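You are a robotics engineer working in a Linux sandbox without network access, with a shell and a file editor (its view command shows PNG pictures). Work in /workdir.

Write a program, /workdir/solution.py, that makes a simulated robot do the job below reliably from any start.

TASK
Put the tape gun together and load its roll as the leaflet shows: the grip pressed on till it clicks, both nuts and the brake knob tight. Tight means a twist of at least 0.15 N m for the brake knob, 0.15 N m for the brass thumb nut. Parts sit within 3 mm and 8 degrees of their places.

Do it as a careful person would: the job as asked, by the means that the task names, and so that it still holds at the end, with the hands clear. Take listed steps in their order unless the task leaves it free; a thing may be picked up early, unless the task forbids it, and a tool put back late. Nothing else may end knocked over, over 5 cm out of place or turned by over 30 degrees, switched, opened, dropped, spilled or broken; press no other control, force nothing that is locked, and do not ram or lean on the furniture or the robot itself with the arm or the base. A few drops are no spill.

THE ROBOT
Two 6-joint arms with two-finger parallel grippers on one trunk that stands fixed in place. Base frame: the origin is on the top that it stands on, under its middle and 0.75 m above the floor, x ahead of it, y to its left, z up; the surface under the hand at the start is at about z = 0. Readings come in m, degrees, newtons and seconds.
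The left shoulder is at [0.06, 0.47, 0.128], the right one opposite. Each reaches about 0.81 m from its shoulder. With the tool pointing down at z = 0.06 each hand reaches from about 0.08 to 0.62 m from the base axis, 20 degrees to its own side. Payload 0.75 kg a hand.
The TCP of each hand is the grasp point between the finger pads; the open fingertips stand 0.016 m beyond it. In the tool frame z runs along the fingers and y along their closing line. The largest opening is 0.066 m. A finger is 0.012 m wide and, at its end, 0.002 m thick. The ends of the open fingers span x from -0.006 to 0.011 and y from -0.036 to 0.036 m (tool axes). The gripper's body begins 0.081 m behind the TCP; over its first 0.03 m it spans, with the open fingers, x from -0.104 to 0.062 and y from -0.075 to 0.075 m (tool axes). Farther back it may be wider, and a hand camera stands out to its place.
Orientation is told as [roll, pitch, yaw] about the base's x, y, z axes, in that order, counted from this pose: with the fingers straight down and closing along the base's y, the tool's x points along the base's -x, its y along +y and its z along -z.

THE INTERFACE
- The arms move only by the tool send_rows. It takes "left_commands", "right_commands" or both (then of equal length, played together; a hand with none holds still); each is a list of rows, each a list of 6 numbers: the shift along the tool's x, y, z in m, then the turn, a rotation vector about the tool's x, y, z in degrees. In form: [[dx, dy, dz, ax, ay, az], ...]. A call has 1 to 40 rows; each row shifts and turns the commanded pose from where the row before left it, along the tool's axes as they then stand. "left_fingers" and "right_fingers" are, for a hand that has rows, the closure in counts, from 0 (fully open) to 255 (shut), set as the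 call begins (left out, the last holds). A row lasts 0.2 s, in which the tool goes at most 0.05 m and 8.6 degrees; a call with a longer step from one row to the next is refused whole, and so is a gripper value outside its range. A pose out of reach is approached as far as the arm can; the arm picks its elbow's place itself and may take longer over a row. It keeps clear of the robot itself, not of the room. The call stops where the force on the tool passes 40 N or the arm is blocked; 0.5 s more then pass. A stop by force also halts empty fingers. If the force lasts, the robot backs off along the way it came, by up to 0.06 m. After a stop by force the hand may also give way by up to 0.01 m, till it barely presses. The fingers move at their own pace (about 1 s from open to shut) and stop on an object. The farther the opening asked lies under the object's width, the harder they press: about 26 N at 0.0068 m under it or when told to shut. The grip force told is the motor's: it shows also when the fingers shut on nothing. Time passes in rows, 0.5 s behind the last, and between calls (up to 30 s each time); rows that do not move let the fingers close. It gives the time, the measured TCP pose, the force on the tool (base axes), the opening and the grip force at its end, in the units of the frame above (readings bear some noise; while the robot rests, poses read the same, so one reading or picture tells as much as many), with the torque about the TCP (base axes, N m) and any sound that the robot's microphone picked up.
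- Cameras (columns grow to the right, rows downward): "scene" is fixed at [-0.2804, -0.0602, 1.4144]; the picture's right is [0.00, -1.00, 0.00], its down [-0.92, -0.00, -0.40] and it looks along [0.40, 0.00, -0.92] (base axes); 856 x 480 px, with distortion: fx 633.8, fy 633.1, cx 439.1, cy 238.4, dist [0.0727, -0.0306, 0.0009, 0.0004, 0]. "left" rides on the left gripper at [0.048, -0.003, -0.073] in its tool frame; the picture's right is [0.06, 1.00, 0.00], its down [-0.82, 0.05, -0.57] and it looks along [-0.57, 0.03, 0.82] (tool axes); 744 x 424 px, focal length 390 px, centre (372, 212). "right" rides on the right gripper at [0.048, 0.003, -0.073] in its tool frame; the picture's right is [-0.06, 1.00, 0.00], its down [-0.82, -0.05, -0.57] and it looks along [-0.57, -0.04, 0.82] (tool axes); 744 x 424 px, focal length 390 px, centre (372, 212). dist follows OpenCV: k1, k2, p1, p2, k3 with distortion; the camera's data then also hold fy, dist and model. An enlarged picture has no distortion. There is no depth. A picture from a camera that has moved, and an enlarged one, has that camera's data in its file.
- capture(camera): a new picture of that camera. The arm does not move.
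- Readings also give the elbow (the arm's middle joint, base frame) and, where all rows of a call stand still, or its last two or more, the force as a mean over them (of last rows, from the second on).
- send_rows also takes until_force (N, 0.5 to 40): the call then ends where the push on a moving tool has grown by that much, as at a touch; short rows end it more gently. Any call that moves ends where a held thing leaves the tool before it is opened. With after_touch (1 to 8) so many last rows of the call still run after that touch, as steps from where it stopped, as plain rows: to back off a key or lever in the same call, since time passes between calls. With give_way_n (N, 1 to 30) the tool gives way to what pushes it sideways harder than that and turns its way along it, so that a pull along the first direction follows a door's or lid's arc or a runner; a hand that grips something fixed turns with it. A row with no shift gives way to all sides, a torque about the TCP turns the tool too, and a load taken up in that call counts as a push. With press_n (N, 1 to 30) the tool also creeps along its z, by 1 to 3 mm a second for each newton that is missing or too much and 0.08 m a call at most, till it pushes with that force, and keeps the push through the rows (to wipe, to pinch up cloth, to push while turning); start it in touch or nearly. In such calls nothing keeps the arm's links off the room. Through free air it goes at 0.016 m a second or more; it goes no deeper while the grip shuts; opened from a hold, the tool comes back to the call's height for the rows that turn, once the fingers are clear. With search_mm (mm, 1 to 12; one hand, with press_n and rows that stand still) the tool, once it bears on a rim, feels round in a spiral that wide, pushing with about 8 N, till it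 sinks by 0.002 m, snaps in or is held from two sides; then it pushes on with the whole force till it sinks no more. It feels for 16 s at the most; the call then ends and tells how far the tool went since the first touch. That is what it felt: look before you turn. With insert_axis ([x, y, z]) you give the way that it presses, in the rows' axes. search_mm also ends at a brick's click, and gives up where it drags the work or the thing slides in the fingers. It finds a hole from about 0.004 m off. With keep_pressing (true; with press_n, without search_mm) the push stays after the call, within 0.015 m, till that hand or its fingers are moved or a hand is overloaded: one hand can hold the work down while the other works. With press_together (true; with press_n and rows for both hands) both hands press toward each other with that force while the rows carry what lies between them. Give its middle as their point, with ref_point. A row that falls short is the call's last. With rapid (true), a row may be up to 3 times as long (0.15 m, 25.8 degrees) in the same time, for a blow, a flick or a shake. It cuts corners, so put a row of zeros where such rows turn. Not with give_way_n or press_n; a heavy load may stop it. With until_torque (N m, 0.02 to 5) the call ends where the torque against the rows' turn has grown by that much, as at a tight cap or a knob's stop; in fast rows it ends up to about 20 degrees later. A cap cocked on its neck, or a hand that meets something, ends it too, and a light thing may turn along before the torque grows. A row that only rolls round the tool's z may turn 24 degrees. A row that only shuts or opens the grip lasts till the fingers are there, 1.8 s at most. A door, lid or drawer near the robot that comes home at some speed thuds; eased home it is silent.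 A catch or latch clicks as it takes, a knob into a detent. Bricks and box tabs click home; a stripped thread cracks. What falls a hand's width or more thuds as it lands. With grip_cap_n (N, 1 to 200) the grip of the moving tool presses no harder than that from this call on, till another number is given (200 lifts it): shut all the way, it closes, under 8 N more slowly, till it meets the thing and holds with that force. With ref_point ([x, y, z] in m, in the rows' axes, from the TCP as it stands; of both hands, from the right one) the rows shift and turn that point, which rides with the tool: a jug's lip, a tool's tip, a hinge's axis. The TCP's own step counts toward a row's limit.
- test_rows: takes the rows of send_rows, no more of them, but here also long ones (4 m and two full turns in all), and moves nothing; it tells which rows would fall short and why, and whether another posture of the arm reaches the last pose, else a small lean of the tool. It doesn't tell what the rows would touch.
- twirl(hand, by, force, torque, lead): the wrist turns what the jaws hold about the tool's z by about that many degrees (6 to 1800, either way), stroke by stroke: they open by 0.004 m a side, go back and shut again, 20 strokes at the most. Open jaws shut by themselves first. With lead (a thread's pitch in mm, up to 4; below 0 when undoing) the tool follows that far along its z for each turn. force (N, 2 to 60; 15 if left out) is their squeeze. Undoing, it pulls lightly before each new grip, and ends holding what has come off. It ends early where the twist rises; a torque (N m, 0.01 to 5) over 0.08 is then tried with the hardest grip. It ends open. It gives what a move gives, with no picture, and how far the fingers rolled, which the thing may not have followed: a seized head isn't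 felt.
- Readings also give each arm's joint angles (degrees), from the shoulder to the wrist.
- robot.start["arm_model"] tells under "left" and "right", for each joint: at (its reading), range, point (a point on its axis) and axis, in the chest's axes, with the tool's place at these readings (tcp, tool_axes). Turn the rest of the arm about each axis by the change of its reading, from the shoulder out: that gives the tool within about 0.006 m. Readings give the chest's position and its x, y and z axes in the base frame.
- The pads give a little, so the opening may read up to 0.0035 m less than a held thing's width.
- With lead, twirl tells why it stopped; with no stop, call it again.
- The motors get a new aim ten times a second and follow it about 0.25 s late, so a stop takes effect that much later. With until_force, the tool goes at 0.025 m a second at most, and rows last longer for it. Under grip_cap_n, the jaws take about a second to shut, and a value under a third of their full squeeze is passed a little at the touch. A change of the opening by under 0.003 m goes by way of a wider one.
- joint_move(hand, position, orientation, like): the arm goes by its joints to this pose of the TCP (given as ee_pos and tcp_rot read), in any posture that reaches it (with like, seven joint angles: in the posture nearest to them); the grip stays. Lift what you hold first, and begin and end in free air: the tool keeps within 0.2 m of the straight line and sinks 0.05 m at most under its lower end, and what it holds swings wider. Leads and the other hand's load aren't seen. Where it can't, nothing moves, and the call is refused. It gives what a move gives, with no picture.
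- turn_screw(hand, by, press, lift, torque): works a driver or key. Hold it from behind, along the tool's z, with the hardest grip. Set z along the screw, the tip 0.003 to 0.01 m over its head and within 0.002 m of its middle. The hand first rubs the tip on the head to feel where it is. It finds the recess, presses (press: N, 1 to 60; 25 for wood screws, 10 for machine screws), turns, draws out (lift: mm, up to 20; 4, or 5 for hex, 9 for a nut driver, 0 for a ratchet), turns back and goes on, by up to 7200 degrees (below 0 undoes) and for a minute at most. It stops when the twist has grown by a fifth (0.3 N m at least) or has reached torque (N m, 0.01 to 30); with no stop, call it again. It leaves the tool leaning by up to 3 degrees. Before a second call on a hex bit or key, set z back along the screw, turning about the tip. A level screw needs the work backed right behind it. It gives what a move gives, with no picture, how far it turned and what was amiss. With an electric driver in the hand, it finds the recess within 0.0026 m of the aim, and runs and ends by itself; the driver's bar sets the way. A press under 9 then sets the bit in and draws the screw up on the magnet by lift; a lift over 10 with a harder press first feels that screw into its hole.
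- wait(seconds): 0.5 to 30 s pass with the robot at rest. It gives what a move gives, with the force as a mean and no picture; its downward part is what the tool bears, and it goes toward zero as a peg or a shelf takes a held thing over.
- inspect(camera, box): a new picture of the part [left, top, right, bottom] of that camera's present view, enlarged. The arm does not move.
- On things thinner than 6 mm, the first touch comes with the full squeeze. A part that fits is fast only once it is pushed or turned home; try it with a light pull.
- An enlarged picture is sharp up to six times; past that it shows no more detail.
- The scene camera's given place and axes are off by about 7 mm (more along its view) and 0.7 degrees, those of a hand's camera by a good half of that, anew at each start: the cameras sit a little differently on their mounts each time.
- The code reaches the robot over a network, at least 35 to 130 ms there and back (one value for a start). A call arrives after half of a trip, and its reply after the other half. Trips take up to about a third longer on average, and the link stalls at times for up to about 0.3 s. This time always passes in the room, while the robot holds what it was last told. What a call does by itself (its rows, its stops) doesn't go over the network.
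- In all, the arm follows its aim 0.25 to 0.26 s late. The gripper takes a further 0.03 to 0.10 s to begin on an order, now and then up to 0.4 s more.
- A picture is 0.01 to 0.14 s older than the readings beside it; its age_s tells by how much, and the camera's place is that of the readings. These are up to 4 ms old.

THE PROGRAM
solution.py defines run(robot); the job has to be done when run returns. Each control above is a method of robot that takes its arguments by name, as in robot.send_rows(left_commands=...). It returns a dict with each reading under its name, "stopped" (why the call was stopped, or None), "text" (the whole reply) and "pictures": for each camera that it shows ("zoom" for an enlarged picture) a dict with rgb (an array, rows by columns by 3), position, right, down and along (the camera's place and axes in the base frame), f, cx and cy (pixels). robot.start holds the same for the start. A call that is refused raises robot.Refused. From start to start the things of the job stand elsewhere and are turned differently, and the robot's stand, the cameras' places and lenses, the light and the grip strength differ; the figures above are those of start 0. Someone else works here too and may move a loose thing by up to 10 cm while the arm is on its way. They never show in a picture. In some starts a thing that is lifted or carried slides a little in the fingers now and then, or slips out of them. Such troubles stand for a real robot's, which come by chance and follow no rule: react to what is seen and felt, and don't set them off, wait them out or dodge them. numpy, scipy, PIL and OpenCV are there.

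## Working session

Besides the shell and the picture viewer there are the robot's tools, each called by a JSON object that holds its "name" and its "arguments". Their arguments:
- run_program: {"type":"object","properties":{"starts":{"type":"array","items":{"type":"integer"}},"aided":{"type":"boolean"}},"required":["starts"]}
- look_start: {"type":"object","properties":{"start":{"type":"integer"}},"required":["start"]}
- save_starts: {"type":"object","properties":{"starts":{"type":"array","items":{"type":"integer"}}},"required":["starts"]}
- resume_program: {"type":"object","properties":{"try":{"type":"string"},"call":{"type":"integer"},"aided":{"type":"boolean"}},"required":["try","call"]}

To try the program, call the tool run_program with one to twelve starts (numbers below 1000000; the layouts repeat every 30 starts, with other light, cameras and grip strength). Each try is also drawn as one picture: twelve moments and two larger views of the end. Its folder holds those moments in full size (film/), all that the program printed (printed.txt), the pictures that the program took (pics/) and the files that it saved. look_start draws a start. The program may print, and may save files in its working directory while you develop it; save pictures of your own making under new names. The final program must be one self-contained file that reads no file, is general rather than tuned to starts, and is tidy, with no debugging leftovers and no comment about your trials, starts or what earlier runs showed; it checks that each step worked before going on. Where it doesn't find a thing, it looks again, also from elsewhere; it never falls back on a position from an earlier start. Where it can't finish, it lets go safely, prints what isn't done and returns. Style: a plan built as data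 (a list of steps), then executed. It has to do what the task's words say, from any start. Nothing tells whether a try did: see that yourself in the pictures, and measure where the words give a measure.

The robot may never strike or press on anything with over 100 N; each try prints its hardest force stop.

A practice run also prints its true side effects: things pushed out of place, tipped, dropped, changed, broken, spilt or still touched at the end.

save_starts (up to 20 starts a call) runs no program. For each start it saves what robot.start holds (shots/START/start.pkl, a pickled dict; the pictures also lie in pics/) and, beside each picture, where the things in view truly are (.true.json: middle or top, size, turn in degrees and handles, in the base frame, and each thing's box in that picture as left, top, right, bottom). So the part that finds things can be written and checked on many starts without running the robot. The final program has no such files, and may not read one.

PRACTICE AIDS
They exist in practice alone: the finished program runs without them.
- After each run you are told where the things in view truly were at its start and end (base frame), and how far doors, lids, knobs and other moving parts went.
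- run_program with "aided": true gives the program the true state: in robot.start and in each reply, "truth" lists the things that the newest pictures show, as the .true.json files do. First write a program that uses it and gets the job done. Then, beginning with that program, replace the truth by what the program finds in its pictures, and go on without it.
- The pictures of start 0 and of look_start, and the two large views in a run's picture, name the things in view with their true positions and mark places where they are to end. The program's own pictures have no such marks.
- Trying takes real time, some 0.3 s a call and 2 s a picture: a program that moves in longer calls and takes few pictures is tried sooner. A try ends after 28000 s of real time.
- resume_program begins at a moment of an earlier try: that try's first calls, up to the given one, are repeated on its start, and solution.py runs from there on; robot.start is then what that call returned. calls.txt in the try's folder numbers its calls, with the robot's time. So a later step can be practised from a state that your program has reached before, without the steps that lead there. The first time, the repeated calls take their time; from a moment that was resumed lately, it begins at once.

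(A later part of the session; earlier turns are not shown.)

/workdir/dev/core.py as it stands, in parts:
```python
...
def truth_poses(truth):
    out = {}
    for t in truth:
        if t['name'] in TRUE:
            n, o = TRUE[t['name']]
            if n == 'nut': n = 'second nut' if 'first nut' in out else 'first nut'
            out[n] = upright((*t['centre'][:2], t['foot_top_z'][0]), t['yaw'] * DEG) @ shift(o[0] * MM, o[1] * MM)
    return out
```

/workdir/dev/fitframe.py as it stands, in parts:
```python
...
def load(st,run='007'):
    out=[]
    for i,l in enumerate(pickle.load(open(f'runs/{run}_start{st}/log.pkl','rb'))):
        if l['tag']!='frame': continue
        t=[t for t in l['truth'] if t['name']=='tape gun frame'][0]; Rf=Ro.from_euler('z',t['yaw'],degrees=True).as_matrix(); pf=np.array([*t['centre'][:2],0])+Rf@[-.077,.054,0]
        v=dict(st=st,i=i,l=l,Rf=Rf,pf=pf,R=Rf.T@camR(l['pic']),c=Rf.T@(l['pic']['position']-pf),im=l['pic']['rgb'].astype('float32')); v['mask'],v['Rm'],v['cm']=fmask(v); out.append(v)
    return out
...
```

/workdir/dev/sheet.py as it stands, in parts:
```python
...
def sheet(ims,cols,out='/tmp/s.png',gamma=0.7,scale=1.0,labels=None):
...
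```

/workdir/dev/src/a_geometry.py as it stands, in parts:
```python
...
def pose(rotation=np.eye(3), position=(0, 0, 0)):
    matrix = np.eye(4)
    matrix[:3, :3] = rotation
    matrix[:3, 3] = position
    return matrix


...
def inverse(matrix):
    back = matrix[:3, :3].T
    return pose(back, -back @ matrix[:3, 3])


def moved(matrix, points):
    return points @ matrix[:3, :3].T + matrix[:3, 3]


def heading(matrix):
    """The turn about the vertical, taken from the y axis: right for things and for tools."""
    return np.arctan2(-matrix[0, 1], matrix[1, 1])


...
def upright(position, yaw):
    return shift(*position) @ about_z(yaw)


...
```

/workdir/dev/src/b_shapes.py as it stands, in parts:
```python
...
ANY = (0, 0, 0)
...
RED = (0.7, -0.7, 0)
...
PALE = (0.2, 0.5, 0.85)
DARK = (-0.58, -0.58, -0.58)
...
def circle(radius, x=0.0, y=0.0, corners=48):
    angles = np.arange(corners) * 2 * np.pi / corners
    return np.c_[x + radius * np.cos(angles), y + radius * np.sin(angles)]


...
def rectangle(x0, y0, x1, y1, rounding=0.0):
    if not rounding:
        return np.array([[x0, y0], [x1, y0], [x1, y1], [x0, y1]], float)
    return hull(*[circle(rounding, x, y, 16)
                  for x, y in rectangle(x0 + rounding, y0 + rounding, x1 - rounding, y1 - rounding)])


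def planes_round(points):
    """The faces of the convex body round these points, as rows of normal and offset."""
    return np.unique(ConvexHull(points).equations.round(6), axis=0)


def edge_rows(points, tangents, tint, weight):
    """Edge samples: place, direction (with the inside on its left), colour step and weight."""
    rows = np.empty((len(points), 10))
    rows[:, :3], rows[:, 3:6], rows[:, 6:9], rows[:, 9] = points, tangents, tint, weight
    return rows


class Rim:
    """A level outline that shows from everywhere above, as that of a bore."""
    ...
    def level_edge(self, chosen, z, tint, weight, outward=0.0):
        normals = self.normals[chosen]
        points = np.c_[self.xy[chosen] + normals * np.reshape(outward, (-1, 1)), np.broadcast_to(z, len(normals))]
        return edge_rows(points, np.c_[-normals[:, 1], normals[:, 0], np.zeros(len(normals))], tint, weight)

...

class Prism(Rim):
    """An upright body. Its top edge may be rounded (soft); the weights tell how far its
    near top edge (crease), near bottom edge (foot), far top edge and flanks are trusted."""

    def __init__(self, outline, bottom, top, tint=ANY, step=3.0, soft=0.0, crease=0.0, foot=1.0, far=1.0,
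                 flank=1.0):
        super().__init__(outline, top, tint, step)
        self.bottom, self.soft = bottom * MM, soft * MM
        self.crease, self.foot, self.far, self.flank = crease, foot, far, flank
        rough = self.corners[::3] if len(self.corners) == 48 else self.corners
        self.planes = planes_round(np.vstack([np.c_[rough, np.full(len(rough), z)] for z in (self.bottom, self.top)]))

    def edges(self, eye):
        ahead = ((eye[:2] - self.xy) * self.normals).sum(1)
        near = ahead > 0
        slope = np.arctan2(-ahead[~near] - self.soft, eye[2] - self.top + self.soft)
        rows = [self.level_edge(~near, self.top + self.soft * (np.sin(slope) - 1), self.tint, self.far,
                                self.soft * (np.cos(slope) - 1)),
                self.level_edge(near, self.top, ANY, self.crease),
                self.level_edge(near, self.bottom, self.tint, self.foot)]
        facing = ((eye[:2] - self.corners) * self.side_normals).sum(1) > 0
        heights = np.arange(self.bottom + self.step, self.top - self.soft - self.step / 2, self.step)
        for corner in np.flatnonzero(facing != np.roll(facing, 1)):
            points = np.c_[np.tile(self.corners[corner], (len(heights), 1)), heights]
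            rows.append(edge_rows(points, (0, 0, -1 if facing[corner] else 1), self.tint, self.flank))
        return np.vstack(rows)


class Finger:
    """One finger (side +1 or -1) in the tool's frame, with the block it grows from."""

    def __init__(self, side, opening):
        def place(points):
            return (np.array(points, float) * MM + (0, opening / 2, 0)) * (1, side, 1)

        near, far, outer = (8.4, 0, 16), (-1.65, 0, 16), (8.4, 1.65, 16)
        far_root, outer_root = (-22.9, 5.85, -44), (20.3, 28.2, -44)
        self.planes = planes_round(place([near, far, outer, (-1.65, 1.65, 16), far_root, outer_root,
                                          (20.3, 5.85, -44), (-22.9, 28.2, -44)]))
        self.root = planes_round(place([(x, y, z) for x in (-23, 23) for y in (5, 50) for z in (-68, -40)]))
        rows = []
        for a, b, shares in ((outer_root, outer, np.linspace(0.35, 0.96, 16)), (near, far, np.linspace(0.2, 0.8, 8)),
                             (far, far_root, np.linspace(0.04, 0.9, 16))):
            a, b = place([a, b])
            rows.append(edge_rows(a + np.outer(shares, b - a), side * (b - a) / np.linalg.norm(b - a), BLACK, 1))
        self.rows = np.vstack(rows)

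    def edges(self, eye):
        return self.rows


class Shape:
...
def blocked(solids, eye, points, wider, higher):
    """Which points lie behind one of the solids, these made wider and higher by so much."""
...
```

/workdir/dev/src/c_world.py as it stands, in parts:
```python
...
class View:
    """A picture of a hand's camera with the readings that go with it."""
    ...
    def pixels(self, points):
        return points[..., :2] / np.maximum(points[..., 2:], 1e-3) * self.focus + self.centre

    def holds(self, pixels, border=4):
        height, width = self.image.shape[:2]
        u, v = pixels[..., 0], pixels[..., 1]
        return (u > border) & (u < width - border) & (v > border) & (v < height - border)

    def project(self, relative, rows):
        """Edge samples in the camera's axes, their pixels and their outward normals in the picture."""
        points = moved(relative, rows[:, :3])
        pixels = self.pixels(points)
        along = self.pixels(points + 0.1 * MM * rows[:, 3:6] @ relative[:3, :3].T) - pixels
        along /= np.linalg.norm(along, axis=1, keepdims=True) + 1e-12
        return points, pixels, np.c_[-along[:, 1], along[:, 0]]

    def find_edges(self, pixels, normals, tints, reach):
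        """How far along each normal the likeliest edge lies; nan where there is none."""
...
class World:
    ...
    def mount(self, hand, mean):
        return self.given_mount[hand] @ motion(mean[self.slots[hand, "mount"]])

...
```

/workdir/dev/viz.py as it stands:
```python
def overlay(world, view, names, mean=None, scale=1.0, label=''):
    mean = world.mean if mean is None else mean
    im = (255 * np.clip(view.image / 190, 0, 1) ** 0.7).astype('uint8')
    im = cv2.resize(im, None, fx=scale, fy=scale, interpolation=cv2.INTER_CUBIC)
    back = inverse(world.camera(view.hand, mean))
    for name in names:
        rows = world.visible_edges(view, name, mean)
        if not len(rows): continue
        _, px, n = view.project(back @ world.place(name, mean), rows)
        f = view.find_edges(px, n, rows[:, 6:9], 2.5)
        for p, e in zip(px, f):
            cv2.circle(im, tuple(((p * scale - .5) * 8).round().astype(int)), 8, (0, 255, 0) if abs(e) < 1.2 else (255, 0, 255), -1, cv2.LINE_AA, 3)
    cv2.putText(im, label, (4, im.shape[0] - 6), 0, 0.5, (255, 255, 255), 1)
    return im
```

```bash
cd /workdir; cat solution.py; cat dev/exbase.py; ls start0/pics shots/0 shots/0/pics; python3 -c "
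import json;d=json.load(open('shots/0/pics/000_scene.true.json'));
for t in (d if isinstance(d,list) else d.get('things',d)): print(t)"
```

```text
import numpy as np, time, os, pickle
from scipy.spatial.transform import Rotation as Ro
np.set_printoptions(precision=4,suppress=True,linewidth=200)
R0=np.diag([-1.,1,-1])
def rpy(r,p,y): return Ro.from_euler('xyz',[r,p,y],degrees=True).as_matrix()@R0
def pose(r,h): return np.array(r[h+'_ee_pos']), rpy(*r[h+'_tcp_rot'])
def Rz(a): c,s=np.cos(a),np.sin(a); return np.array([[c,-s,0],[s,c,0],[0,0,1.]])
def Ry(a): c,s=np.cos(a),np.sin(a); return np.array([[c,0,s],[0,1.,0],[-s,0,c]])
SH={'left':np.array([.06,.47,.128]),'right':np.array([.06,-.47,.128])}
SG={'left':np.array([-1,1,1,-1,1,-1.]),'right':np.ones(6)}
def joints(r,h): return np.radians(np.array(r[h+'_joint angles'])[[0,1,3,4,5,6]])*SG[h]
def fk(h,q):
    R=Rz(q[0])@Ry(q[1]); p=SH[h]+R@[.0595,0,.3]; R=R@Ry(q[2]); p=p+R@[0,0,.3]
    R=R@Rz(q[3])@Ry(q[4])@Rz(q[5]); return p+R@[0,0,.2],R
def ik(h,p,R):
    w=p-R@[0,0,.2]-SH[h]; a=np.hypot(.0595,.3); o=np.arctan2(.0595,.3); d=np.linalg.norm(w)
    c=(d*d-a*a-.09)/(2*a*.3)
    if c>np.cos(np.radians(8)): return None
    e=np.arccos(c); q0=np.arctan2(w[1],w[0])
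    q1=np.arctan2(np.hypot(w[0],w[1]),w[2])-np.arctan2(.3*np.sin(e),a+.3*np.cos(e))-o
    M=(Rz(q0)@Ry(q1+e+o)).T@R
    q=np.array([q0,q1,e+o,np.arctan2(M[1,2],M[0,2]),np.arccos(M[2,2]),np.arctan2(M[2,1],-M[2,0])])
    if q[4]>np.radians(123) or abs(q[5])>np.radians(168) or q[1]>np.radians(68): return None
    return q
LOG=[]
class Rig:
    def __init__(s,robot):
        s.robot=robot; s.r=robot.start
        s.cmd={h:pose(s.r,h) for h in ('left','right')}
    def rows(s,h,p,R,v=0.035,w=7):
        p0,Ra=s.cmd[h]; rv=Ro.from_matrix(Ra.T@R).as_rotvec()
        n=int(max(1,np.ceil(np.linalg.norm(p-p0)/v),np.ceil(np.degrees(np.linalg.norm(rv))/w)))
        out=[]
        for i in range(n):
            Ri=Ra@Ro.from_rotvec(rv*i/n).as_matrix()
            out.append([float(x) for x in np.r_[Ri.T@(p-p0)/n,np.degrees(rv/n)]])
        s.cmd[h]=(np.array(p,float),R)
        return out
    def send(s,h,rows,**k):
        for i in range(0,len(rows),40):
            s.r=s.robot.send_rows(**{h+'_commands':rows[i:i+40]},**k)
        if s.r['stopped']: print('stopped',s.r['stopped'])
        return s.r
    def go(s,h,p,R,quiet=True,**k):
        p=np.array(p,float); p0,Ra=s.cmd[h]; rv=Ro.from_matrix(Ra.T@R).as_rotvec()
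        if any(ik(h,p0+(p-p0)*t,Ra@Ro.from_rotvec(rv*t).as_matrix()) is None for t in np.linspace(.1,1,10)):
            print('unreachable',h,p); return None
        r=s.send(h,s.rows(h,p,R)+[[0]*6]*2,**k)
        if np.linalg.norm(p-r[h+'_ee_pos'])>0.015: print('resync',p,r[h+'_ee_pos']); s.cmd[h]=pose(r,h)
        if not quiet: print(h,np.round(p,3),'->',r[h+'_ee_pos'],r[h+'_tcp_rot'],r[h+'_joint angles'])
        return r
    def shot(s,cam,tag,box=None):
        r=s.robot.capture(camera=cam) if box is None else s.robot.inspect(camera=cam,box=[int(b) for b in box])
        pic=list(r['pictures'].values())[0]
        LOG.append(dict(tag=tag,cam=cam,pic=pic,read={k:v for k,v in s.r.items() if k not in('pictures','text','truth')},cmd=dict(s.cmd),truth=r.get('truth')))
    def look(s,h,target,dist,pitch,yaw,roll=0):
        R=rpy(roll,pitch,yaw)
        c=np.array(target)-dist*(R@np.array([-.57,0,.82]))
        return s.go(h,c-R@np.array([.048,0,-.073]),R)
    def save(s): pickle.dump(LOG,open('log.pkl','wb'))
def run(robot):
    g=Rig(robot); rng=np.random.default_rng(int(1e4*robot.start['left_ee_pos'][0]))
    g.go('left',[.25,.35,.2],rpy(0,0,0)); h='right'; Z=[[0]*6]
    def jrows(qs):
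        out=[]
        for q in qs: out+=g.rows(h,*fk(h,q))
        return out
    def err(P): return P-np.array(g.r[h+'_ee_pos'])
    res={}
    for trial in range(4):
      for mode in 'ABCD':
        P=np.array([.24,-.03,.13])+rng.uniform(-1,1,3)*[.04,.04,.005]; R=rpy(0,0,rng.uniform(0,60))
        g.send(h,g.rows(h,P+[0,0,.04],R)+g.rows(h,P+[0,0,.004],R,v=.012)+Z)
        E=[err(P)]; last=np.zeros(6)
        for k in range(7):
            e=err(P); p,Rc=g.cmd[h]; qc=ik(h,p,Rc); q=ik(h,*pose(g.r,h))
            if mode=='A':
                rows=g.rows(h,p+e*[1,1,.5],Rc)+Z
            elif mode=='B':
                t=p+e*[.8,.8,.5]; q1=ik(h,t,Rc); d=np.radians([.5,-2.,1.5,-1.5,-1.5,0])
                rows=jrows([q1+d*s for s in (1,1,.6,.3,.1,0,0)])
            elif mode=='C':
                J=np.array([(fk(h,q+d*1e-4)[0]-fk(h,q)[0])/1e-4 for d in np.eye(6)]).T[:,[0,1,4]]
                dq=np.zeros(6); dq[[0,1,4]]=np.linalg.solve(J,e*[1,1,0]); dq[1]=0
                dq[abs(dq)*[500,0,0,0,200,0]<.25]=0
                rev=np.sign(dq)*(np.sign(dq)*last<0)*np.radians([.12,0,0,0,.3,0]); last=np.where(dq!=0,np.sign(dq),last)
                rows=jrows([qc+dq+rev]*2)
            else:
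                t=p+e*[.8,.8,.5]; q1=ik(h,t,Rc); d=np.radians([.25,0,-.5,.6,.7,0])
                rows=jrows([q1+d*s for s in (1,-1,.8,-.8,.6,-.6,.4,-.4,.2,0,0)])
            g.send(h,rows); E.append(err(P))
        a=np.array(g.r[h+'_ee_pos']); qc=ik(h,*g.cmd[h]); D=[]
        for k in range(3):
            g.send(h,jrows([qc+np.radians([0,.3*(k+1),0,0,0,0])]*2) if trial%2 else g.rows(h,g.cmd[h][0]-[0,0,.0025],g.cmd[h][1])+Z); D.append((np.array(g.r[h+'_ee_pos'])-a)*1000)
        print(mode,(np.linalg.norm(np.array(E)[:,:2],axis=1)*1000).round(1),'z',round(E[-1][2]*1000,1),'shoulder' if trial%2 else 'straight',np.round(D,1).tolist())
import numpy as np, time, os, pickle
from scipy.spatial.transform import Rotation as Ro
np.set_printoptions(precision=4,suppress=True,linewidth=200)
R0=np.diag([-1.,1,-1])
def rpy(r,p,y): return Ro.from_euler('xyz',[r,p,y],degrees=True).as_matrix()@R0
def pose(r,h): return np.array(r[h+'_ee_pos']), rpy(*r[h+'_tcp_rot'])
def Rz(a): c,s=np.cos(a),np.sin(a); return np.array([[c,-s,0],[s,c,0],[0,0,1.]])
def Ry(a): c,s=np.cos(a),np.sin(a); return np.array([[c,0,s],[0,1.,0],[-s,0,c]])
SH={'left':np.array([.06,.47,.128]),'right':np.array([.06,-.47,.128])}
SG={'left':np.array([-1,1,1,-1,1,-1.]),'right':np.ones(6)}
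def joints(r,h): return np.radians(np.array(r[h+'_joint angles'])[[0,1,3,4,5,6]])*SG[h]
def fk(h,q):
    R=Rz(q[0])@Ry(q[1]); p=SH[h]+R@[.0595,0,.3]; R=R@Ry(q[2]); p=p+R@[0,0,.3]
    R=R@Rz(q[3])@Ry(q[4])@Rz(q[5]); return p+R@[0,0,.2],R
def ik(h,p,R):
    w=p-R@[0,0,.2]-SH[h]; a=np.hypot(.0595,.3); o=np.arctan2(.0595,.3); d=np.linalg.norm(w)
    c=(d*d-a*a-.09)/(2*a*.3)
    if c>np.cos(np.radians(8)): return None
    e=np.arccos(c); q0=np.arctan2(w[1],w[0])
    q1=np.arctan2(np.hypot(w[0],w[1]),w[2])-np.arctan2(.3*np.sin(e),a+.3*np.cos(e))-o
    M=(Rz(q0)@Ry(q1+e+o)).T@R
    q=np.array([q0,q1,e+o,np.arctan2(M[1,2],M[0,2]),np.arccos(M[2,2]),np.arctan2(M[2,1],-M[2,0])])
    if q[4]>np.radians(123) or abs(q[5])>np.radians(168) or q[1]>np.radians(68): return None
    return q
LOG=[]
class Rig:
    def __init__(s,robot):
        s.robot=robot; s.r=robot.start
        s.cmd={h:pose(s.r,h) for h in ('left','right')}
    def rows(s,h,p,R,v=0.035,w=7):
        p0,Ra=s.cmd[h]; rv=Ro.from_matrix(Ra.T@R).as_rotvec()
        n=int(max(1,np.ceil(np.linalg.norm(p-p0)/v),np.ceil(np.degrees(np.linalg.norm(rv))/w)))
        out=[]
        for i in range(n):
            Ri=Ra@Ro.from_rotvec(rv*i/n).as_matrix()
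            out.append([float(x) for x in np.r_[Ri.T@(p-p0)/n,np.degrees(rv/n)]])
        s.cmd[h]=(np.array(p,float),R)
        return out
    def send(s,h,rows,**k):
        for i in range(0,len(rows),40):
            s.r=s.robot.send_rows(**{h+'_commands':rows[i:i+40]},**k)
        if s.r['stopped']: print('stopped',s.r['stopped'])
        return s.r
    def go(s,h,p,R,quiet=True,**k):
        p=np.array(p,float); p0,Ra=s.cmd[h]; rv=Ro.from_matrix(Ra.T@R).as_rotvec()
        if any(ik(h,p0+(p-p0)*t,Ra@Ro.from_rotvec(rv*t).as_matrix()) is None for t in np.linspace(.1,1,10)):
            print('unreachable',h,p); return None
        r=s.send(h,s.rows(h,p,R)+[[0]*6]*2,**k)
        if np.linalg.norm(p-r[h+'_ee_pos'])>0.015: print('resync',p,r[h+'_ee_pos']); s.cmd[h]=pose(r,h)
        if not quiet: print(h,np.round(p,3),'->',r[h+'_ee_pos'],r[h+'_tcp_rot'],r[h+'_joint angles'])
        return r
    def shot(s,cam,tag,box=None):
        r=s.robot.capture(camera=cam) if box is None else s.robot.inspect(camera=cam,box=[int(b) for b in box])
        pic=list(r['pictures'].values())[0]
        LOG.append(dict(tag=tag,cam=cam,pic=pic,read={k:v for k,v in s.r.items() if k not in('pictures','text','truth')},cmd=dict(s.cmd),truth=r.get('truth')))
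    def look(s,h,target,dist,pitch,yaw,roll=0):
        R=rpy(roll,pitch,yaw)
        c=np.array(target)-dist*(R@np.array([-.57,0,.82]))
        return s.go(h,c-R@np.array([.048,0,-.073]),R)
    def save(s): pickle.dump(LOG,open('log.pkl','wb'))
shots/0:
pics
start.pkl

shots/0/pics:
000_left.json
000_left.png
000_left.true.json
000_right.json
000_right.png
000_right.true.json
000_scene.json
000_scene.png
000_scene.true.json

start0/pics:
000_left.json
000_left.png
000_right.json
000_right.png
000_scene.json
000_scene.png
{'name': 'tape gun frame', 'centre': [0.26, 0.008, 0.048], 'size': [0.222, 0.176, 0.096], 'yaw': -99.0, 'tilt': 0, 'foot_top_z': [0.0, 0.096], 'box': [366, 230, 464, 302]}
{'name': 'green brake washer', 'centre': [0.332, 0.205, 0.018], 'size': [0.04, 0.04, 0.004], 'yaw': -98.0, 'tilt': 0, 'foot_top_z': [0.016, 0.02], 'box': [323, 234, 340, 250]}
{'name': 'orange roll hub', 'centre': [0.209, 0.232, 0.035], 'size': [0.09, 0.09, 0.053], 'yaw': -98.0, 'tilt': 0, 'foot_top_z': [0.008, 0.061], 'box': [296, 273, 336, 310]}
{'name': 'brown tape roll', 'centre': [0.336, 0.33, 0.032], 'size': [0.11, 0.11, 0.048], 'yaw': -98.0, 'tilt': 0, 'foot_top_z': [0.008, 0.056], 'box': [261, 214, 303, 263]}
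{'name': 'white retaining disc', 'centre': [0.221, 0.361, 0.013], 'size': [0.086, 0.086, 0.01], 'yaw': -98.0, 'tilt': 0, 'foot_top_z': [0.008, 0.018], 'box': [242, 268, 279, 304]}
{'name': 'brake spring', 'centre': [0.198, -0.328, 0.014], 'size': [0.014, 0.014, 0.012], 'yaw': -91.0, 'tilt': 0, 'foot_top_z': [0.008, 0.02], 'box': [554, 294, 560, 301]}
{'name': 'black press roller', 'centre': [0.374, -0.182, 0.034], 'size': [0.032, 0.032, 0.052], 'yaw': -91.0, 'tilt': 0, 'foot_top_z': [0.008, 0.06], 'box': [486, 214, 500, 235]}
{'name': 'white guide roller', 'centre': [0.373, -0.237, 0.034], 'size': [0.018, 0.018, 0.052], 'yaw': -91.0, 'tilt': 0, 'foot_top_z': [0.008, 0.06], 'box': [511, 217, 521, 233]}
{'name': 'yellow tape wiper', 'centre': [0.363, -0.326, 0.034], 'size': [0.038, 0.05, 0.052], 'yaw': -91.0, 'tilt': 0, 'foot_top_z': [0.008, 0.06], 'box': [544, 215, 563, 243]}
{'name': 'blue side bar', 'centre': [0.3, -0.2, 0.019], 'size': [0.104, 0.08, 0.006], 'yaw': -91.0, 'tilt': 0, 'foot_top_z': [0.016, 0.022], 'box': [478, 240, 522, 271]}
{'name': 'brake knob', 'centre': [0.197, -0.275, 0.016], 'size': [0.034, 0.034, 0.016], 'yaw': -91.0, 'tilt': 0, 'foot_top_z': [0.008, 0.024], 'box': [527, 289, 542, 306]}
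{'name': 'brass thumb nut', 'centre': [0.201, -0.168, 0.015], 'size': [0.024, 0.024, 0.013], 'yaw': -91.0, 'tilt': 0, 'foot_top_z': [0.008, 0.021], 'box': [482, 290, 494, 301]}
{'name': 'brass thumb nut', 'centre': [0.2, -0.218, 0.015], 'size': [0.024, 0.024, 0.013], 'yaw': -91.0, 'tilt': 0, 'foot_top_z': [0.008, 0.021], 'box': [504, 290, 515, 301]}
{'name': 'red grip shell', 'centre': [0.257, -0.306, 0.016], 'size': [0.105, 0.034, 0.016], 'yaw': -91.0, 'tilt': 0, 'foot_top_z': [0.008, 0.024], 'box': [524, 265, 570, 281]}
{'name': 'roller board', 'centre': [0.284, -0.255, 0.011], 'size': [0.22, 0.23, 0.022], 'yaw': -91.0, 'tilt': 0, 'foot_top_z': [0.0, 0.022], 'box': [477, 219, 572, 312]}
{'name': 'gashed adapter box lid', 'centre': [0.586, 0.049, 0.048], 'handles': [[0.588, 0.1, 0.048]], 'moves': 'turns', 'axis': [1.0, -0.04, 0.0], 'pivot': [0.583, -0.01, 0.048], 'now': -0.0, 'shut_open': [0.0, 170.0], 'box': [377, 113, 426, 180]}
```

View /workdir/start0/pics/000_scene.png

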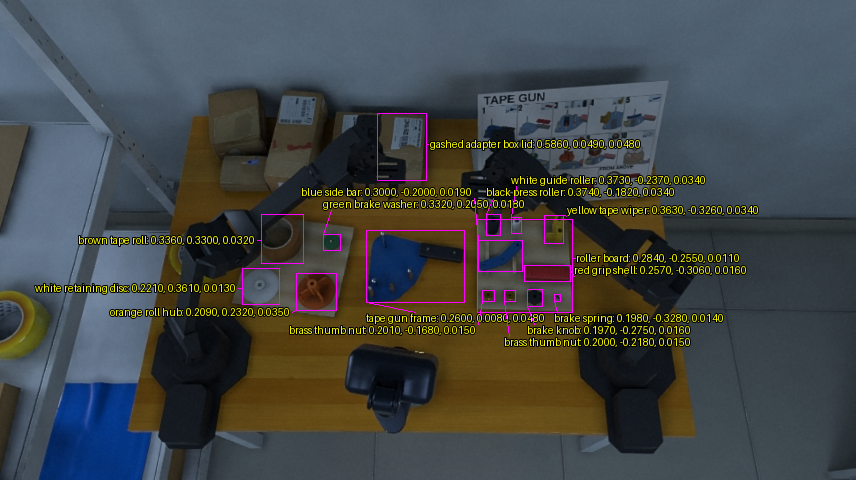

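```bash
cd /workdir; cat runs/010_start17/printed.txt; cat runs/010_start2/printed.txt; python3 - <<'E'
import pickle
R=pickle.load(open('/tmp/rec.pkl','rb'))
print([(r[1],r[2],r[3][0]) for r in R if r[0]==17])
E
python3 - <<'E'
exec(open('/workdir/dev/core.py').read())
R=pickle.load(open('/tmp/rec.pkl','rb'))
ims=[]
for st in (17,24,9):
    L=pickle.load(open(f'runs/007_start{st}/log.pkl','rb'))
    for name in ('grip','wiper','spring'):
        c=[(np.linalg.norm(r[5][name][:3,3]-r[4][:3,3]),r) for r in R if r[0]==st and name in r[5] and len(r[6][name])>25]
        c.sort(key=lambda x:x[0])
        for d,r in c[:2]:
            v=View(r[3],L[r[1]]['pic'],.066)
            p=v.pixels(moved(inverse(r[4])@r[5][name],np.array([[0,0,{'grip':.008,'wiper':.03,'spring':.006}[name]]])))[0]
            s={'grip':.065,'wiper':.05,'spring':.014}[name]*v.focus/d
            im=(255*np.clip(v.image/190,0,1)**.7).astype('uint8')
            k=125/s
            M=np.array([[k,0,125-k*p[0]],[0,k,125-k*p[1]]])
            ims.append(cv2.warpAffine(im,M,(250,250),flags=cv2.INTER_CUBIC))
sheet(ims,6,gamma=1)
E
```

```text
A [1.8 1.6 1.  1.1 1.  0.5 0.3 0.4] z 1.5 straight [[0.2, 0.2, -0.1], [0.7, 1.3, -1.2], [1.2, 1.2, -3.2]]
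B [0.9 1.  0.4 1.1 0.9 0.4 1.5 0.4] z -0.4 straight [[0.1, 0.1, -0.1], [0.7, 1.2, -1.0], [1.0, 1.6, -2.8]]
C [1.6 0.8 0.5 0.6 0.6 0.5 0.4 0.4] z -5.1 straight [[0.0, -0.4, -1.0], [0.0, -0.9, -3.5], [-0.1, -0.9, -6.2]]
D [3.5 1.2 1.5 0.7 0.8 0.5 0.2 0.4] z -0.4 straight [[0.0, 0.1, 0.2], [-0.2, -0.3, -2.6], [0.1, 0.8, -3.0]]
A [3.  0.9 0.4 0.5 0.6 0.6 0.8 0.7] z -0.2 shoulder [[0.1, -0.1, 0.5], [0.4, 0.5, 0.4], [-0.1, 0.7, -1.8]]
B [2.6 1.5 0.1 0.5 0.7 0.6 0.4 0.4] z -0.4 shoulder [[0.5, -0.3, -2.7], [0.8, 0.4, -4.0], [1.0, 0.0, -5.2]]
C [3.1 1.4 0.9 0.5 0.7 0.7 0.9 0.7] z 4.0 shoulder [[0.4, 0.2, -0.2], [0.9, -0.1, -0.2], [0.9, -0.2, -0.3]]
D [2.6 0.6 0.7 0.7 0.3 0.3 1.3 0.4] z 1.2 shoulder [[0.1, -0.1, -1.8], [0.2, -0.5, -1.9], [-0.3, -0.5, -2.3]]
A [2.2 0.3 0.2 0.9 1.6 0.5 0.5 0.8] z -1.6 straight [[0.0, 0.1, 0.2], [0.5, 1.3, 0.5], [0.5, 1.6, -0.7]]
B [3.3 2.4 0.2 0.2 0.4 0.6 1.1 0.7] z 1.7 straight [[0.1, 0.1, 0.1], [0.7, 1.1, -0.3], [1.2, 1.6, -1.3]]
C [2.1 1.5 0.8 1.2 0.9 0.7 0.3 0.4] z -4.4 straight [[0.6, 1.8, -1.2], [0.6, 1.6, -2.9], [0.8, 2.4, -4.2]]
D [1.5 0.3 0.2 0.7 0.3 0.5 0.3 0.2] z -0.5 straight [[0.1, 0.5, 0.0], [0.0, 0.0, -2.8], [0.0, 0.0, -3.4]]
A [3.3 0.9 0.8 0.5 0.4 0.6 1.1 1.1] z 1.7 shoulder [[0.2, 0.3, -0.2], [-0.1, -0.7, -3.7], [0.1, -0.2, -3.9]]
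B [2.  1.  0.3 0.7 1.  1.1 0.5 0.7] z -1.2 shoulder [[0.1, -0.2, -2.1], [0.3, -0.3, -2.5], [0.4, 0.0, -5.3]]
C [2.5 1.1 1.  2.3 0.7 1.4 1.4 0.8] z -2.6 shoulder [[0.1, -0.2, 0.0], [-0.3, -1.0, -4.7], [0.2, -0.4, -4.7]]
D [2.6 0.6 0.5 0.1 0.2 0.7 0.5 0.6] z 0.7 shoulder [[0.0, -0.1, -0.8], [0.0, -0.3, -0.6], [0.0, -0.1, -0.5]]
A [1.4 0.7 0.5 0.4 0.5 0.6 0.3 0.3] z 2.1 straight [[0.3, 0.3, 0.0], [0.8, 1.0, -1.7], [0.9, 0.9, -3.3]]
B [1.9 1.8 1.1 0.5 0.5 0.6 0.5 0.7] z 0.1 straight [[0.4, -0.1, 0.1], [0.9, 1.1, -0.5], [1.2, 1.6, -3.0]]
C [0.4 0.3 0.6 1.1 0.9 0.5 0.4 0.5] z -4.3 straight [[-0.8, 0.2, -0.1], [-0.7, 0.7, -1.6], [-1.0, 0.5, -4.1]]
D [1.6 1.2 1.1 0.5 0.4 0.1 0.6 0.2] z -2.3 straight [[0.0, 0.1, 0.2], [0.4, 1.1, -0.3], [0.7, 1.6, -1.5]]
A [1.5 0.7 0.4 1.3 1.2 0.5 0.3 0.1] z -0.2 shoulder [[0.1, 0.0, 0.0], [0.4, 0.4, -1.8], [0.4, 0.1, -6.6]]
B [1.1 2.3 1.1 0.4 0.3 0.7 0.3 0.7] z -0.4 shoulder [[0.3, 0.9, -1.0], [-0.5, 1.1, -3.2], [0.0, 1.2, -3.7]]
C [1.7 0.2 0.3 0.2 0.3 0.3 0.3 0.2] z -3.8 shoulder [[1.2, 0.1, -0.1], [1.3, 0.1, -0.2], [0.8, -1.0, -2.2]]
D [0.9 1.1 0.3 0.3 0.8 0.8 0.4 0.6] z 1.9 shoulder [[-0.1, 0.0, 0.0], [-0.1, 0.1, -0.2], [-0.2, -0.3, -4.9]]
A [3.  1.1 1.1 1.1 0.8 0.4 0.8 0.8] z 0.6 straight [[0.1, -0.2, -1.7], [0.2, -0.4, -3.3], [0.3, -0.3, -5.8]]
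B [0.1 1.6 0.6 0.3 0.6 0.1 0.7 0.5] z 2.1 straight [[0.3, 0.0, 0.1], [0.9, 1.2, 0.2], [1.1, 1.6, -1.4]]
C [0.4 0.5 0.2 0.2 0.2 0.2 0.2 0.2] z -8.9 straight [[0.5, 0.5, -0.6], [0.4, 0.5, -3.2], [0.6, 0.5, -5.6]]
D [0.2 0.6 0.2 0.4 0.7 0.8 1.5 1.5] z -1.6 straight [[0.2, 0.7, -0.2], [0.6, 0.8, -1.3], [0.4, 1.0, -2.7]]
A [1.6 0.7 1.  0.9 0.8 0.7 0.7 0.5] z 2.5 shoulder [[0.6, 0.4, -2.2], [1.6, 1.2, -4.6], [1.6, 1.3, -7.1]]
B [1.2 1.2 1.1 0.5 0.2 0.5 1.8 0.5] z -0.6 shoulder [[0.1, 0.2, -1.1], [-0.3, 0.6, -4.1], [0.5, 0.1, -5.2]]
C [1.4 1.  0.5 0.4 0.3 0.3 0.3 0.3] z -6.5 shoulder [[-0.2, 0.7, -0.6], [-1.0, 0.2, -5.4], [-0.9, 0.3, -7.3]]
D [2.1 1.  1.  0.5 0.7 0.9 0.7 0.4] z -0.9 shoulder [[0.0, 0.0, 0.3], [0.0, 0.1, 0.4], [-0.4, 0.0, 0.5]]
[(1, 'frame', 'r'), (2, 'frame', 'r'), (3, 'frame', 'r'), (4, 'frame', 'r'), (5, 'frame', 'r'), (6, 'frame', 'r'), (7, 'frame', 'r'), (8, 'frame', 'r'), (9, 'frame', 'r'), (10, 'frame', 'r'), (11, 'frame', 'r'), (12, 'frame', 'r'), (13, 'frame', 'r'), (14, 'frame', 'r'), (15, 'frame', 'r'), (16, 'frame', 'r'), (17, 'frame', 'r'), (18, 'board', 'r'), (19, 'board', 'r'), (20, 'board', 'r'), (21, 'board', 'r'), (22, 'board', 'r'), (23, 'board', 'r'), (24, 'red grip shell', 'r'), (25, 'red grip shell', 'r'), (26, 'red grip shell', 'r'), (27, 'blue side bar', 'r'), (28, 'blue side bar', 'r'), (29, 'blue side bar', 'r'), (30, 'white guide roller', 'r'), (31, 'white guide roller', 'r'), (32, 'yellow tape wiper', 'r'), (33, 'yellow tape wiper', 'r'), (34, 'yellow tape wiper', 'r'), (35, 'yellow tape wiper', 'r'), (36, 'brake knob', 'r'), (37, 'brake knob', 'r'), (38, 'brass thumb nut', 'r'), (39, 'brass thumb nut', 'r'), (40, 'frame', 'l'), (41, 'frame', 'l'), (42, 'frame', 'l'), (43, 'frame', 'l'), (44, 'frame', 'l'), (45, 'frame', 'l'), (46, 'frame',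 'l'), (47, 'frame', 'l'), (48, 'frame', 'l'), (49, 'frame', 'l'), (50, 'frame', 'l'), (51, 'frame', 'l'), (52, 'frame', 'l'), (53, 'frame', 'l'), (54, 'frame', 'l'), (55, 'frame', 'l'), (56, 'frame', 'l'), (57, 'reel', 'l'), (58, 'reel', 'l'), (59, 'reel', 'l'), (60, 'reel', 'l'), (61, 'reel', 'l'), (62, 'reel', 'l'), (63, 'green brake washer', 'l'), (64, 'green brake washer', 'l'), (65, 'orange roll hub', 'l'), (66, 'orange roll hub', 'l'), (67, 'orange roll hub', 'l'), (68, 'brown tape roll', 'l'), (69, 'brown tape roll', 'l'), (70, 'white retaining disc', 'l'), (71, 'white retaining disc', 'l')]
```

View /tmp/s.png

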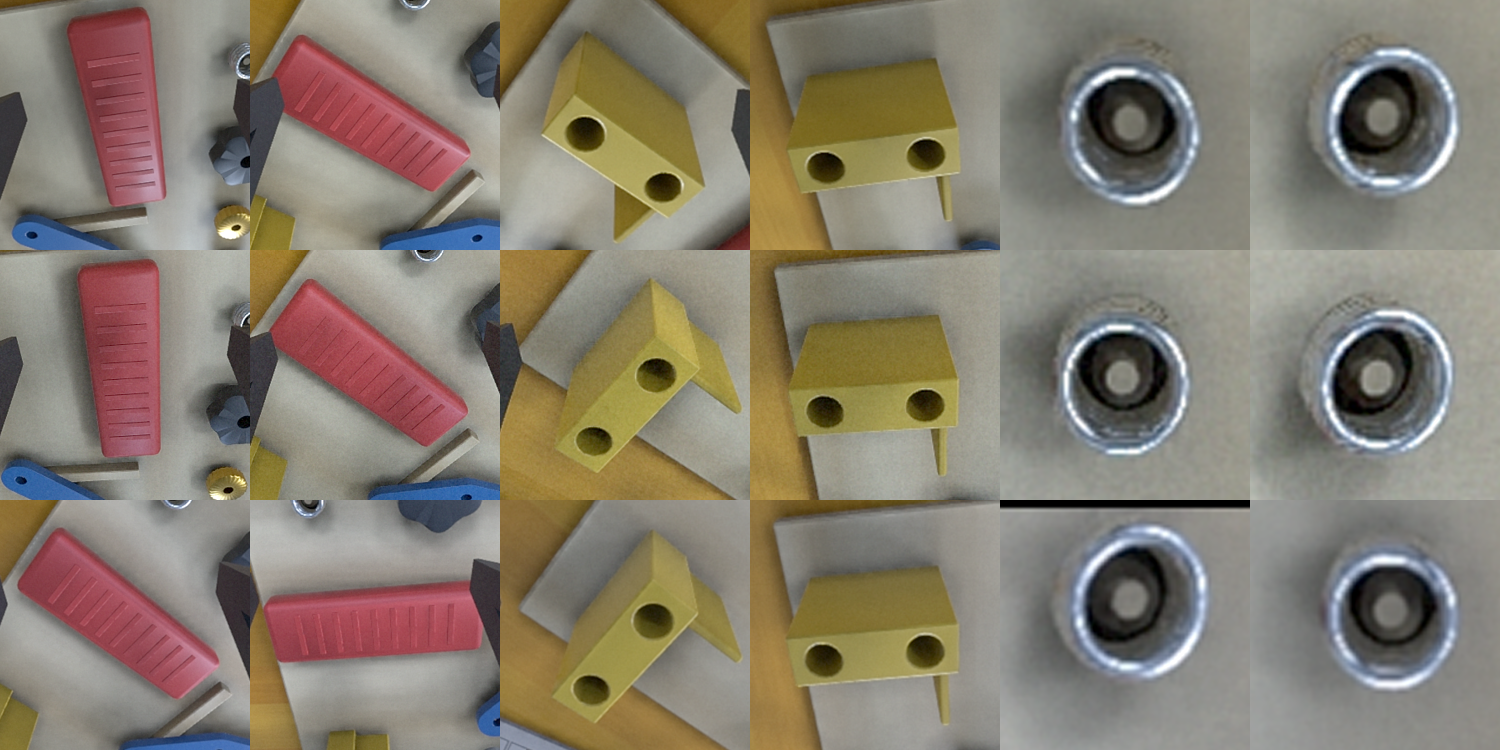

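```bash
cd /workdir; python3 - <<'E'
import re
s=open('dev/src/b_shapes.py').read()
old=s[s.index('class Prism(Rim):'):s.index('class Finger:')]
new='''class Prism(Rim):
    """An upright body whose edges may be rounded (soft). The weights tell how far its near
    top edge (crease), near bottom edge (foot), far top edge and flanks are trusted."""

    def __init__(self, outline, bottom, top, tint=ANY, step=3.0, soft=0.0, crease=0.0, foot=1.0, far=1.0,
                 flank=1.0):
        super().__init__(outline, top, tint, step)
        self.bottom, self.soft = bottom * MM, soft * MM
        self.crease, self.foot, self.far, self.flank = crease, foot, far, flank
        every = 3 if len(self.corners) >= 48 else 1
        wide, narrow = self.corners[::every], (self.corners - self.soft * self.side_normals)[::every]
        layers = (narrow, self.bottom), (wide, self.bottom + self.soft), (wide, self.top - self.soft), (narrow, self.top)
        self.planes = planes_round(np.vstack([np.c_[ring, np.full(len(ring), z)] for ring, z in layers]))

    def edges(self, eye):
        ahead = ((eye[:2] - self.xy) * self.normals).sum(1) + self.soft
        near = ahead > 0
        rows = [self.level_edge(near, self.top, ANY, self.crease)]
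        for chosen, z, weight in (~near, self.top - self.soft, self.far), (near, self.bottom + self.soft, self.foot):
            slope = np.arctan2(-ahead[chosen], eye[2] - z)
            rows.append(self.level_edge(chosen, z + self.soft * np.sin(slope), self.tint, weight,
                                        self.soft * (np.cos(slope) - 1)))
        facing = ((eye[:2] - self.corners) * self.side_normals).sum(1) > 0
        heights = np.arange(self.bottom + self.soft + self.step, self.top - self.soft - self.step / 2, self.step)
        for corner in np.flatnonzero(facing != np.roll(facing, 1)):
            points = np.c_[np.tile(self.corners[corner], (len(heights), 1)), heights]
            rows.append(edge_rows(points, (0, 0, -1 if facing[corner] else 1), self.tint, self.flank))
        return np.vstack(rows)


'''
open('dev/src/b_shapes.py','w').write(s.replace(old,new))
E
cat > dev/fitshape.py <<'E'
exec(open('/workdir/dev/core.py').read())
from scipy.optimize import minimize
R=pickle.load(open('/tmp/rec.pkl','rb')); LL={st:pickle.load(open(f'/workdir/runs/007_start{st}/log.pkl','rb')) for st in (17,24,9)}
TT={}
for st,L in LL.items():
    TT[st]={}
    for l in L:
        tp=truth_poses(l['truth'])
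        if 'second nut' not in tp: tp.pop('first nut',None)
        TT[st].update(tp)
def fitshape(name,make,p0,maxd=.24,nv=6,z0=None,show=True,reach=3):
    V=[]
    for k,st in enumerate(LL):
        c=[(np.linalg.norm(r[5][name][:3,3]-r[4][:3,3]),r) for r in R if r[0]==st and name in r[5] and len(r[6][name])>20]
        c.sort(key=lambda x:x[0])
        for d,r in c[:nv]:
            if d<maxd:
                v=View(r[3],LL[st][r[1]]['pic'],.066); P=r[5][name].copy(); T=TT[st][name]
                P=upright((*P[:2,3],T[2,3]),heading(P)); V.append((k,v,inverse(r[4])@P))
    n=len(p0)
    fing=[pl for f in V[0][1].fingers for pl in (f.planes,f.root)]; mount=pose(np.array([[0,1,0],[-.82,0,-.57],[-.57,0,.82]]).T,(.048,0,-.073))
    def each(x):
        S=make(*x[:n])
        for k,v,rel in V:
            o=x[n+3*k:n+3*k+3]; rel=rel@upright((o[0]*MM,o[1]*MM,0),o[2]*DEG); eye=inverse(rel)[:3,3]
            rows=S.edges(eye); rows=rows[~blocked(S.solids,eye,rows[:,:3],-.5*MM,-.3*MM)]
            pts,px,nn=v.project(rel,rows); ok=v.holds(px)&~blocked(fing,mount[:3,3],moved(mount,pts),3*MM,3*MM)
            yield v,rel,px[ok],np.nan_to_num(v.find_edges(px[ok],nn[ok],rows[ok,6:9],reach),nan=reach)
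    def cost(x): 
        e=np.concatenate([e for *_,e in each(x)]); return np.mean(e**2/(e**2+.8))+1e-4*np.sum((x[:n]-p0)**2)
    x=np.r_[p0,np.zeros(9)]; c=cost(x); print(name,len(V),'start',c)
    for step in (1,.5,.25,.12):
        for rep in range(4):
            better=False
            for i in range(len(x)):
                for s in (step,-step):
                    y=x.copy(); y[i]+=s
                    try: cy=cost(y)
                    except Exception: continue
                    if cy<c: x,c,better=y,cy,True; break
            if not better: break
    print(name,c,x[:n],x[n:]); ims=[]
    for v,rel,px,e in list(each(x))[::max(1,len(V)//6)][:6]:
        p=(px.max(0)+px.min(0))/2; k=110/np.abs(px-p).max(); im=(255*np.clip(v.image/190,0,1)**.7).astype('uint8')
        im=cv2.warpAffine(im,np.array([[k,0,125-k*(p[0]-.5)],[0,k,125-k*(p[1]-.5)]]),(250,250),flags=cv2.INTER_CUBIC)
        for q,ee in zip(px,e): cv2.circle(im,tuple((((q-p)*k+125)*8).round().astype(int)),8,(0,255,0) if abs(ee)<1 else (255,0,255),-1,cv2.LINE_AA,3)
        ims.append(im)
    return ims
E
cat > /tmp/f.py <<'E'
exec(open('/workdir/dev/fitshape.py').read())
ims=fitshape('grip',lambda a,b,s,z0,z1:Shape(Prism(rectangle(-a,-b,a,b,s),z0,z1,RED,soft=s)),[52.5,17,4,0,16])
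ims+=fitshape('wiper',lambda a,b,h,x,y0,y1,z0,z1,r:Shape(Prism(rectangle(-a,-b,a,b),0,h,step=2.5,crease=.7),Prism(rectangle(x,y0,-a,y1),z0,z1,step=2),Rim(circle(r,0,-15),h),Rim(circle(r,0,15),h)),[8,25,52,-30,-22,-20,2,49,5.5])
ims+=fitshape('spring',lambda r0,r1,z:Shape(Rim(circle(r0),z,PALE,step=1),Rim(circle(r1),z,DARK,step=1)),[7,5.4,11.3],reach=2.5)
sheet(ims,6,gamma=1)
E
time python3 /tmp/f.py
```

```text
grip 18 start 0.22266314828965017
grip 0.10811205052220678 [52.63 17.    4.51 -0.01 16.  ] [-0.13  0.    0.    0.   -0.25  0.    0.12 -0.25  0.  ]
wiper 18 start 0.39098024307102974
wiper 0.2884133304245979 [  8.37  24.75  52.13 -29.88 -21.75 -19.63   2.5   50.5    5.5 ] [-0.25 -0.12 -0.24 -0.13 -0.13  0.13  0.   -0.25  0.25]Traceback (most recent call last):
  File "/tmp/f.py", line 4, in <module>
    ims+=fitshape('spring',lambda r0,r1,z:Shape(Rim(circle(r0),z,PALE,step=1),Rim(circle(r1),z,DARK,step=1)),[7,5.4,11.3],reach=2.5)
         ~~~~~~~~^^^^^^^^^^^^^^^^^^^^^^^^^^^^^^^^^^^^^^^^^^^^^^^^^^^^^^^^^^^^^^^^^^^^^^^^^^^^^^^^^^^^^^^^^^^^^^^^^^^^^^^^^^^^^^^^^^^
  File "<string>", line 31, in fitshape
  File "<string>", line 30, in cost
  File "<string>", line 28, in each
  File "/workdir/dev/src/c_world.py", line 37, in find_edges
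    profile = profile + cv2.remap(self.image, grid.astype(np.float32), None, cv2.INTER_LINEAR,
                        ~~~~~~~~~^^^^^^^^^^^^^^^^^^^^^^^^^^^^^^^^^^^^^^^^^^^^^^^^^^^^^^^^^^^^^
                                  borderMode=cv2.BORDER_REPLICATE) / 3
                                  ^^^^^^^^^^^^^^^^^^^^^^^^^^^^^^^^
cv2.error: OpenCV(4.12.0) /io/opencv/modules/imgproc/src/imgwarp.cpp:1703: error: (-215:Assertion failed) !_map1.empty() in function 'remap'


real	0m17.994s
user	0m17.454s
sys	0m0.500s
```

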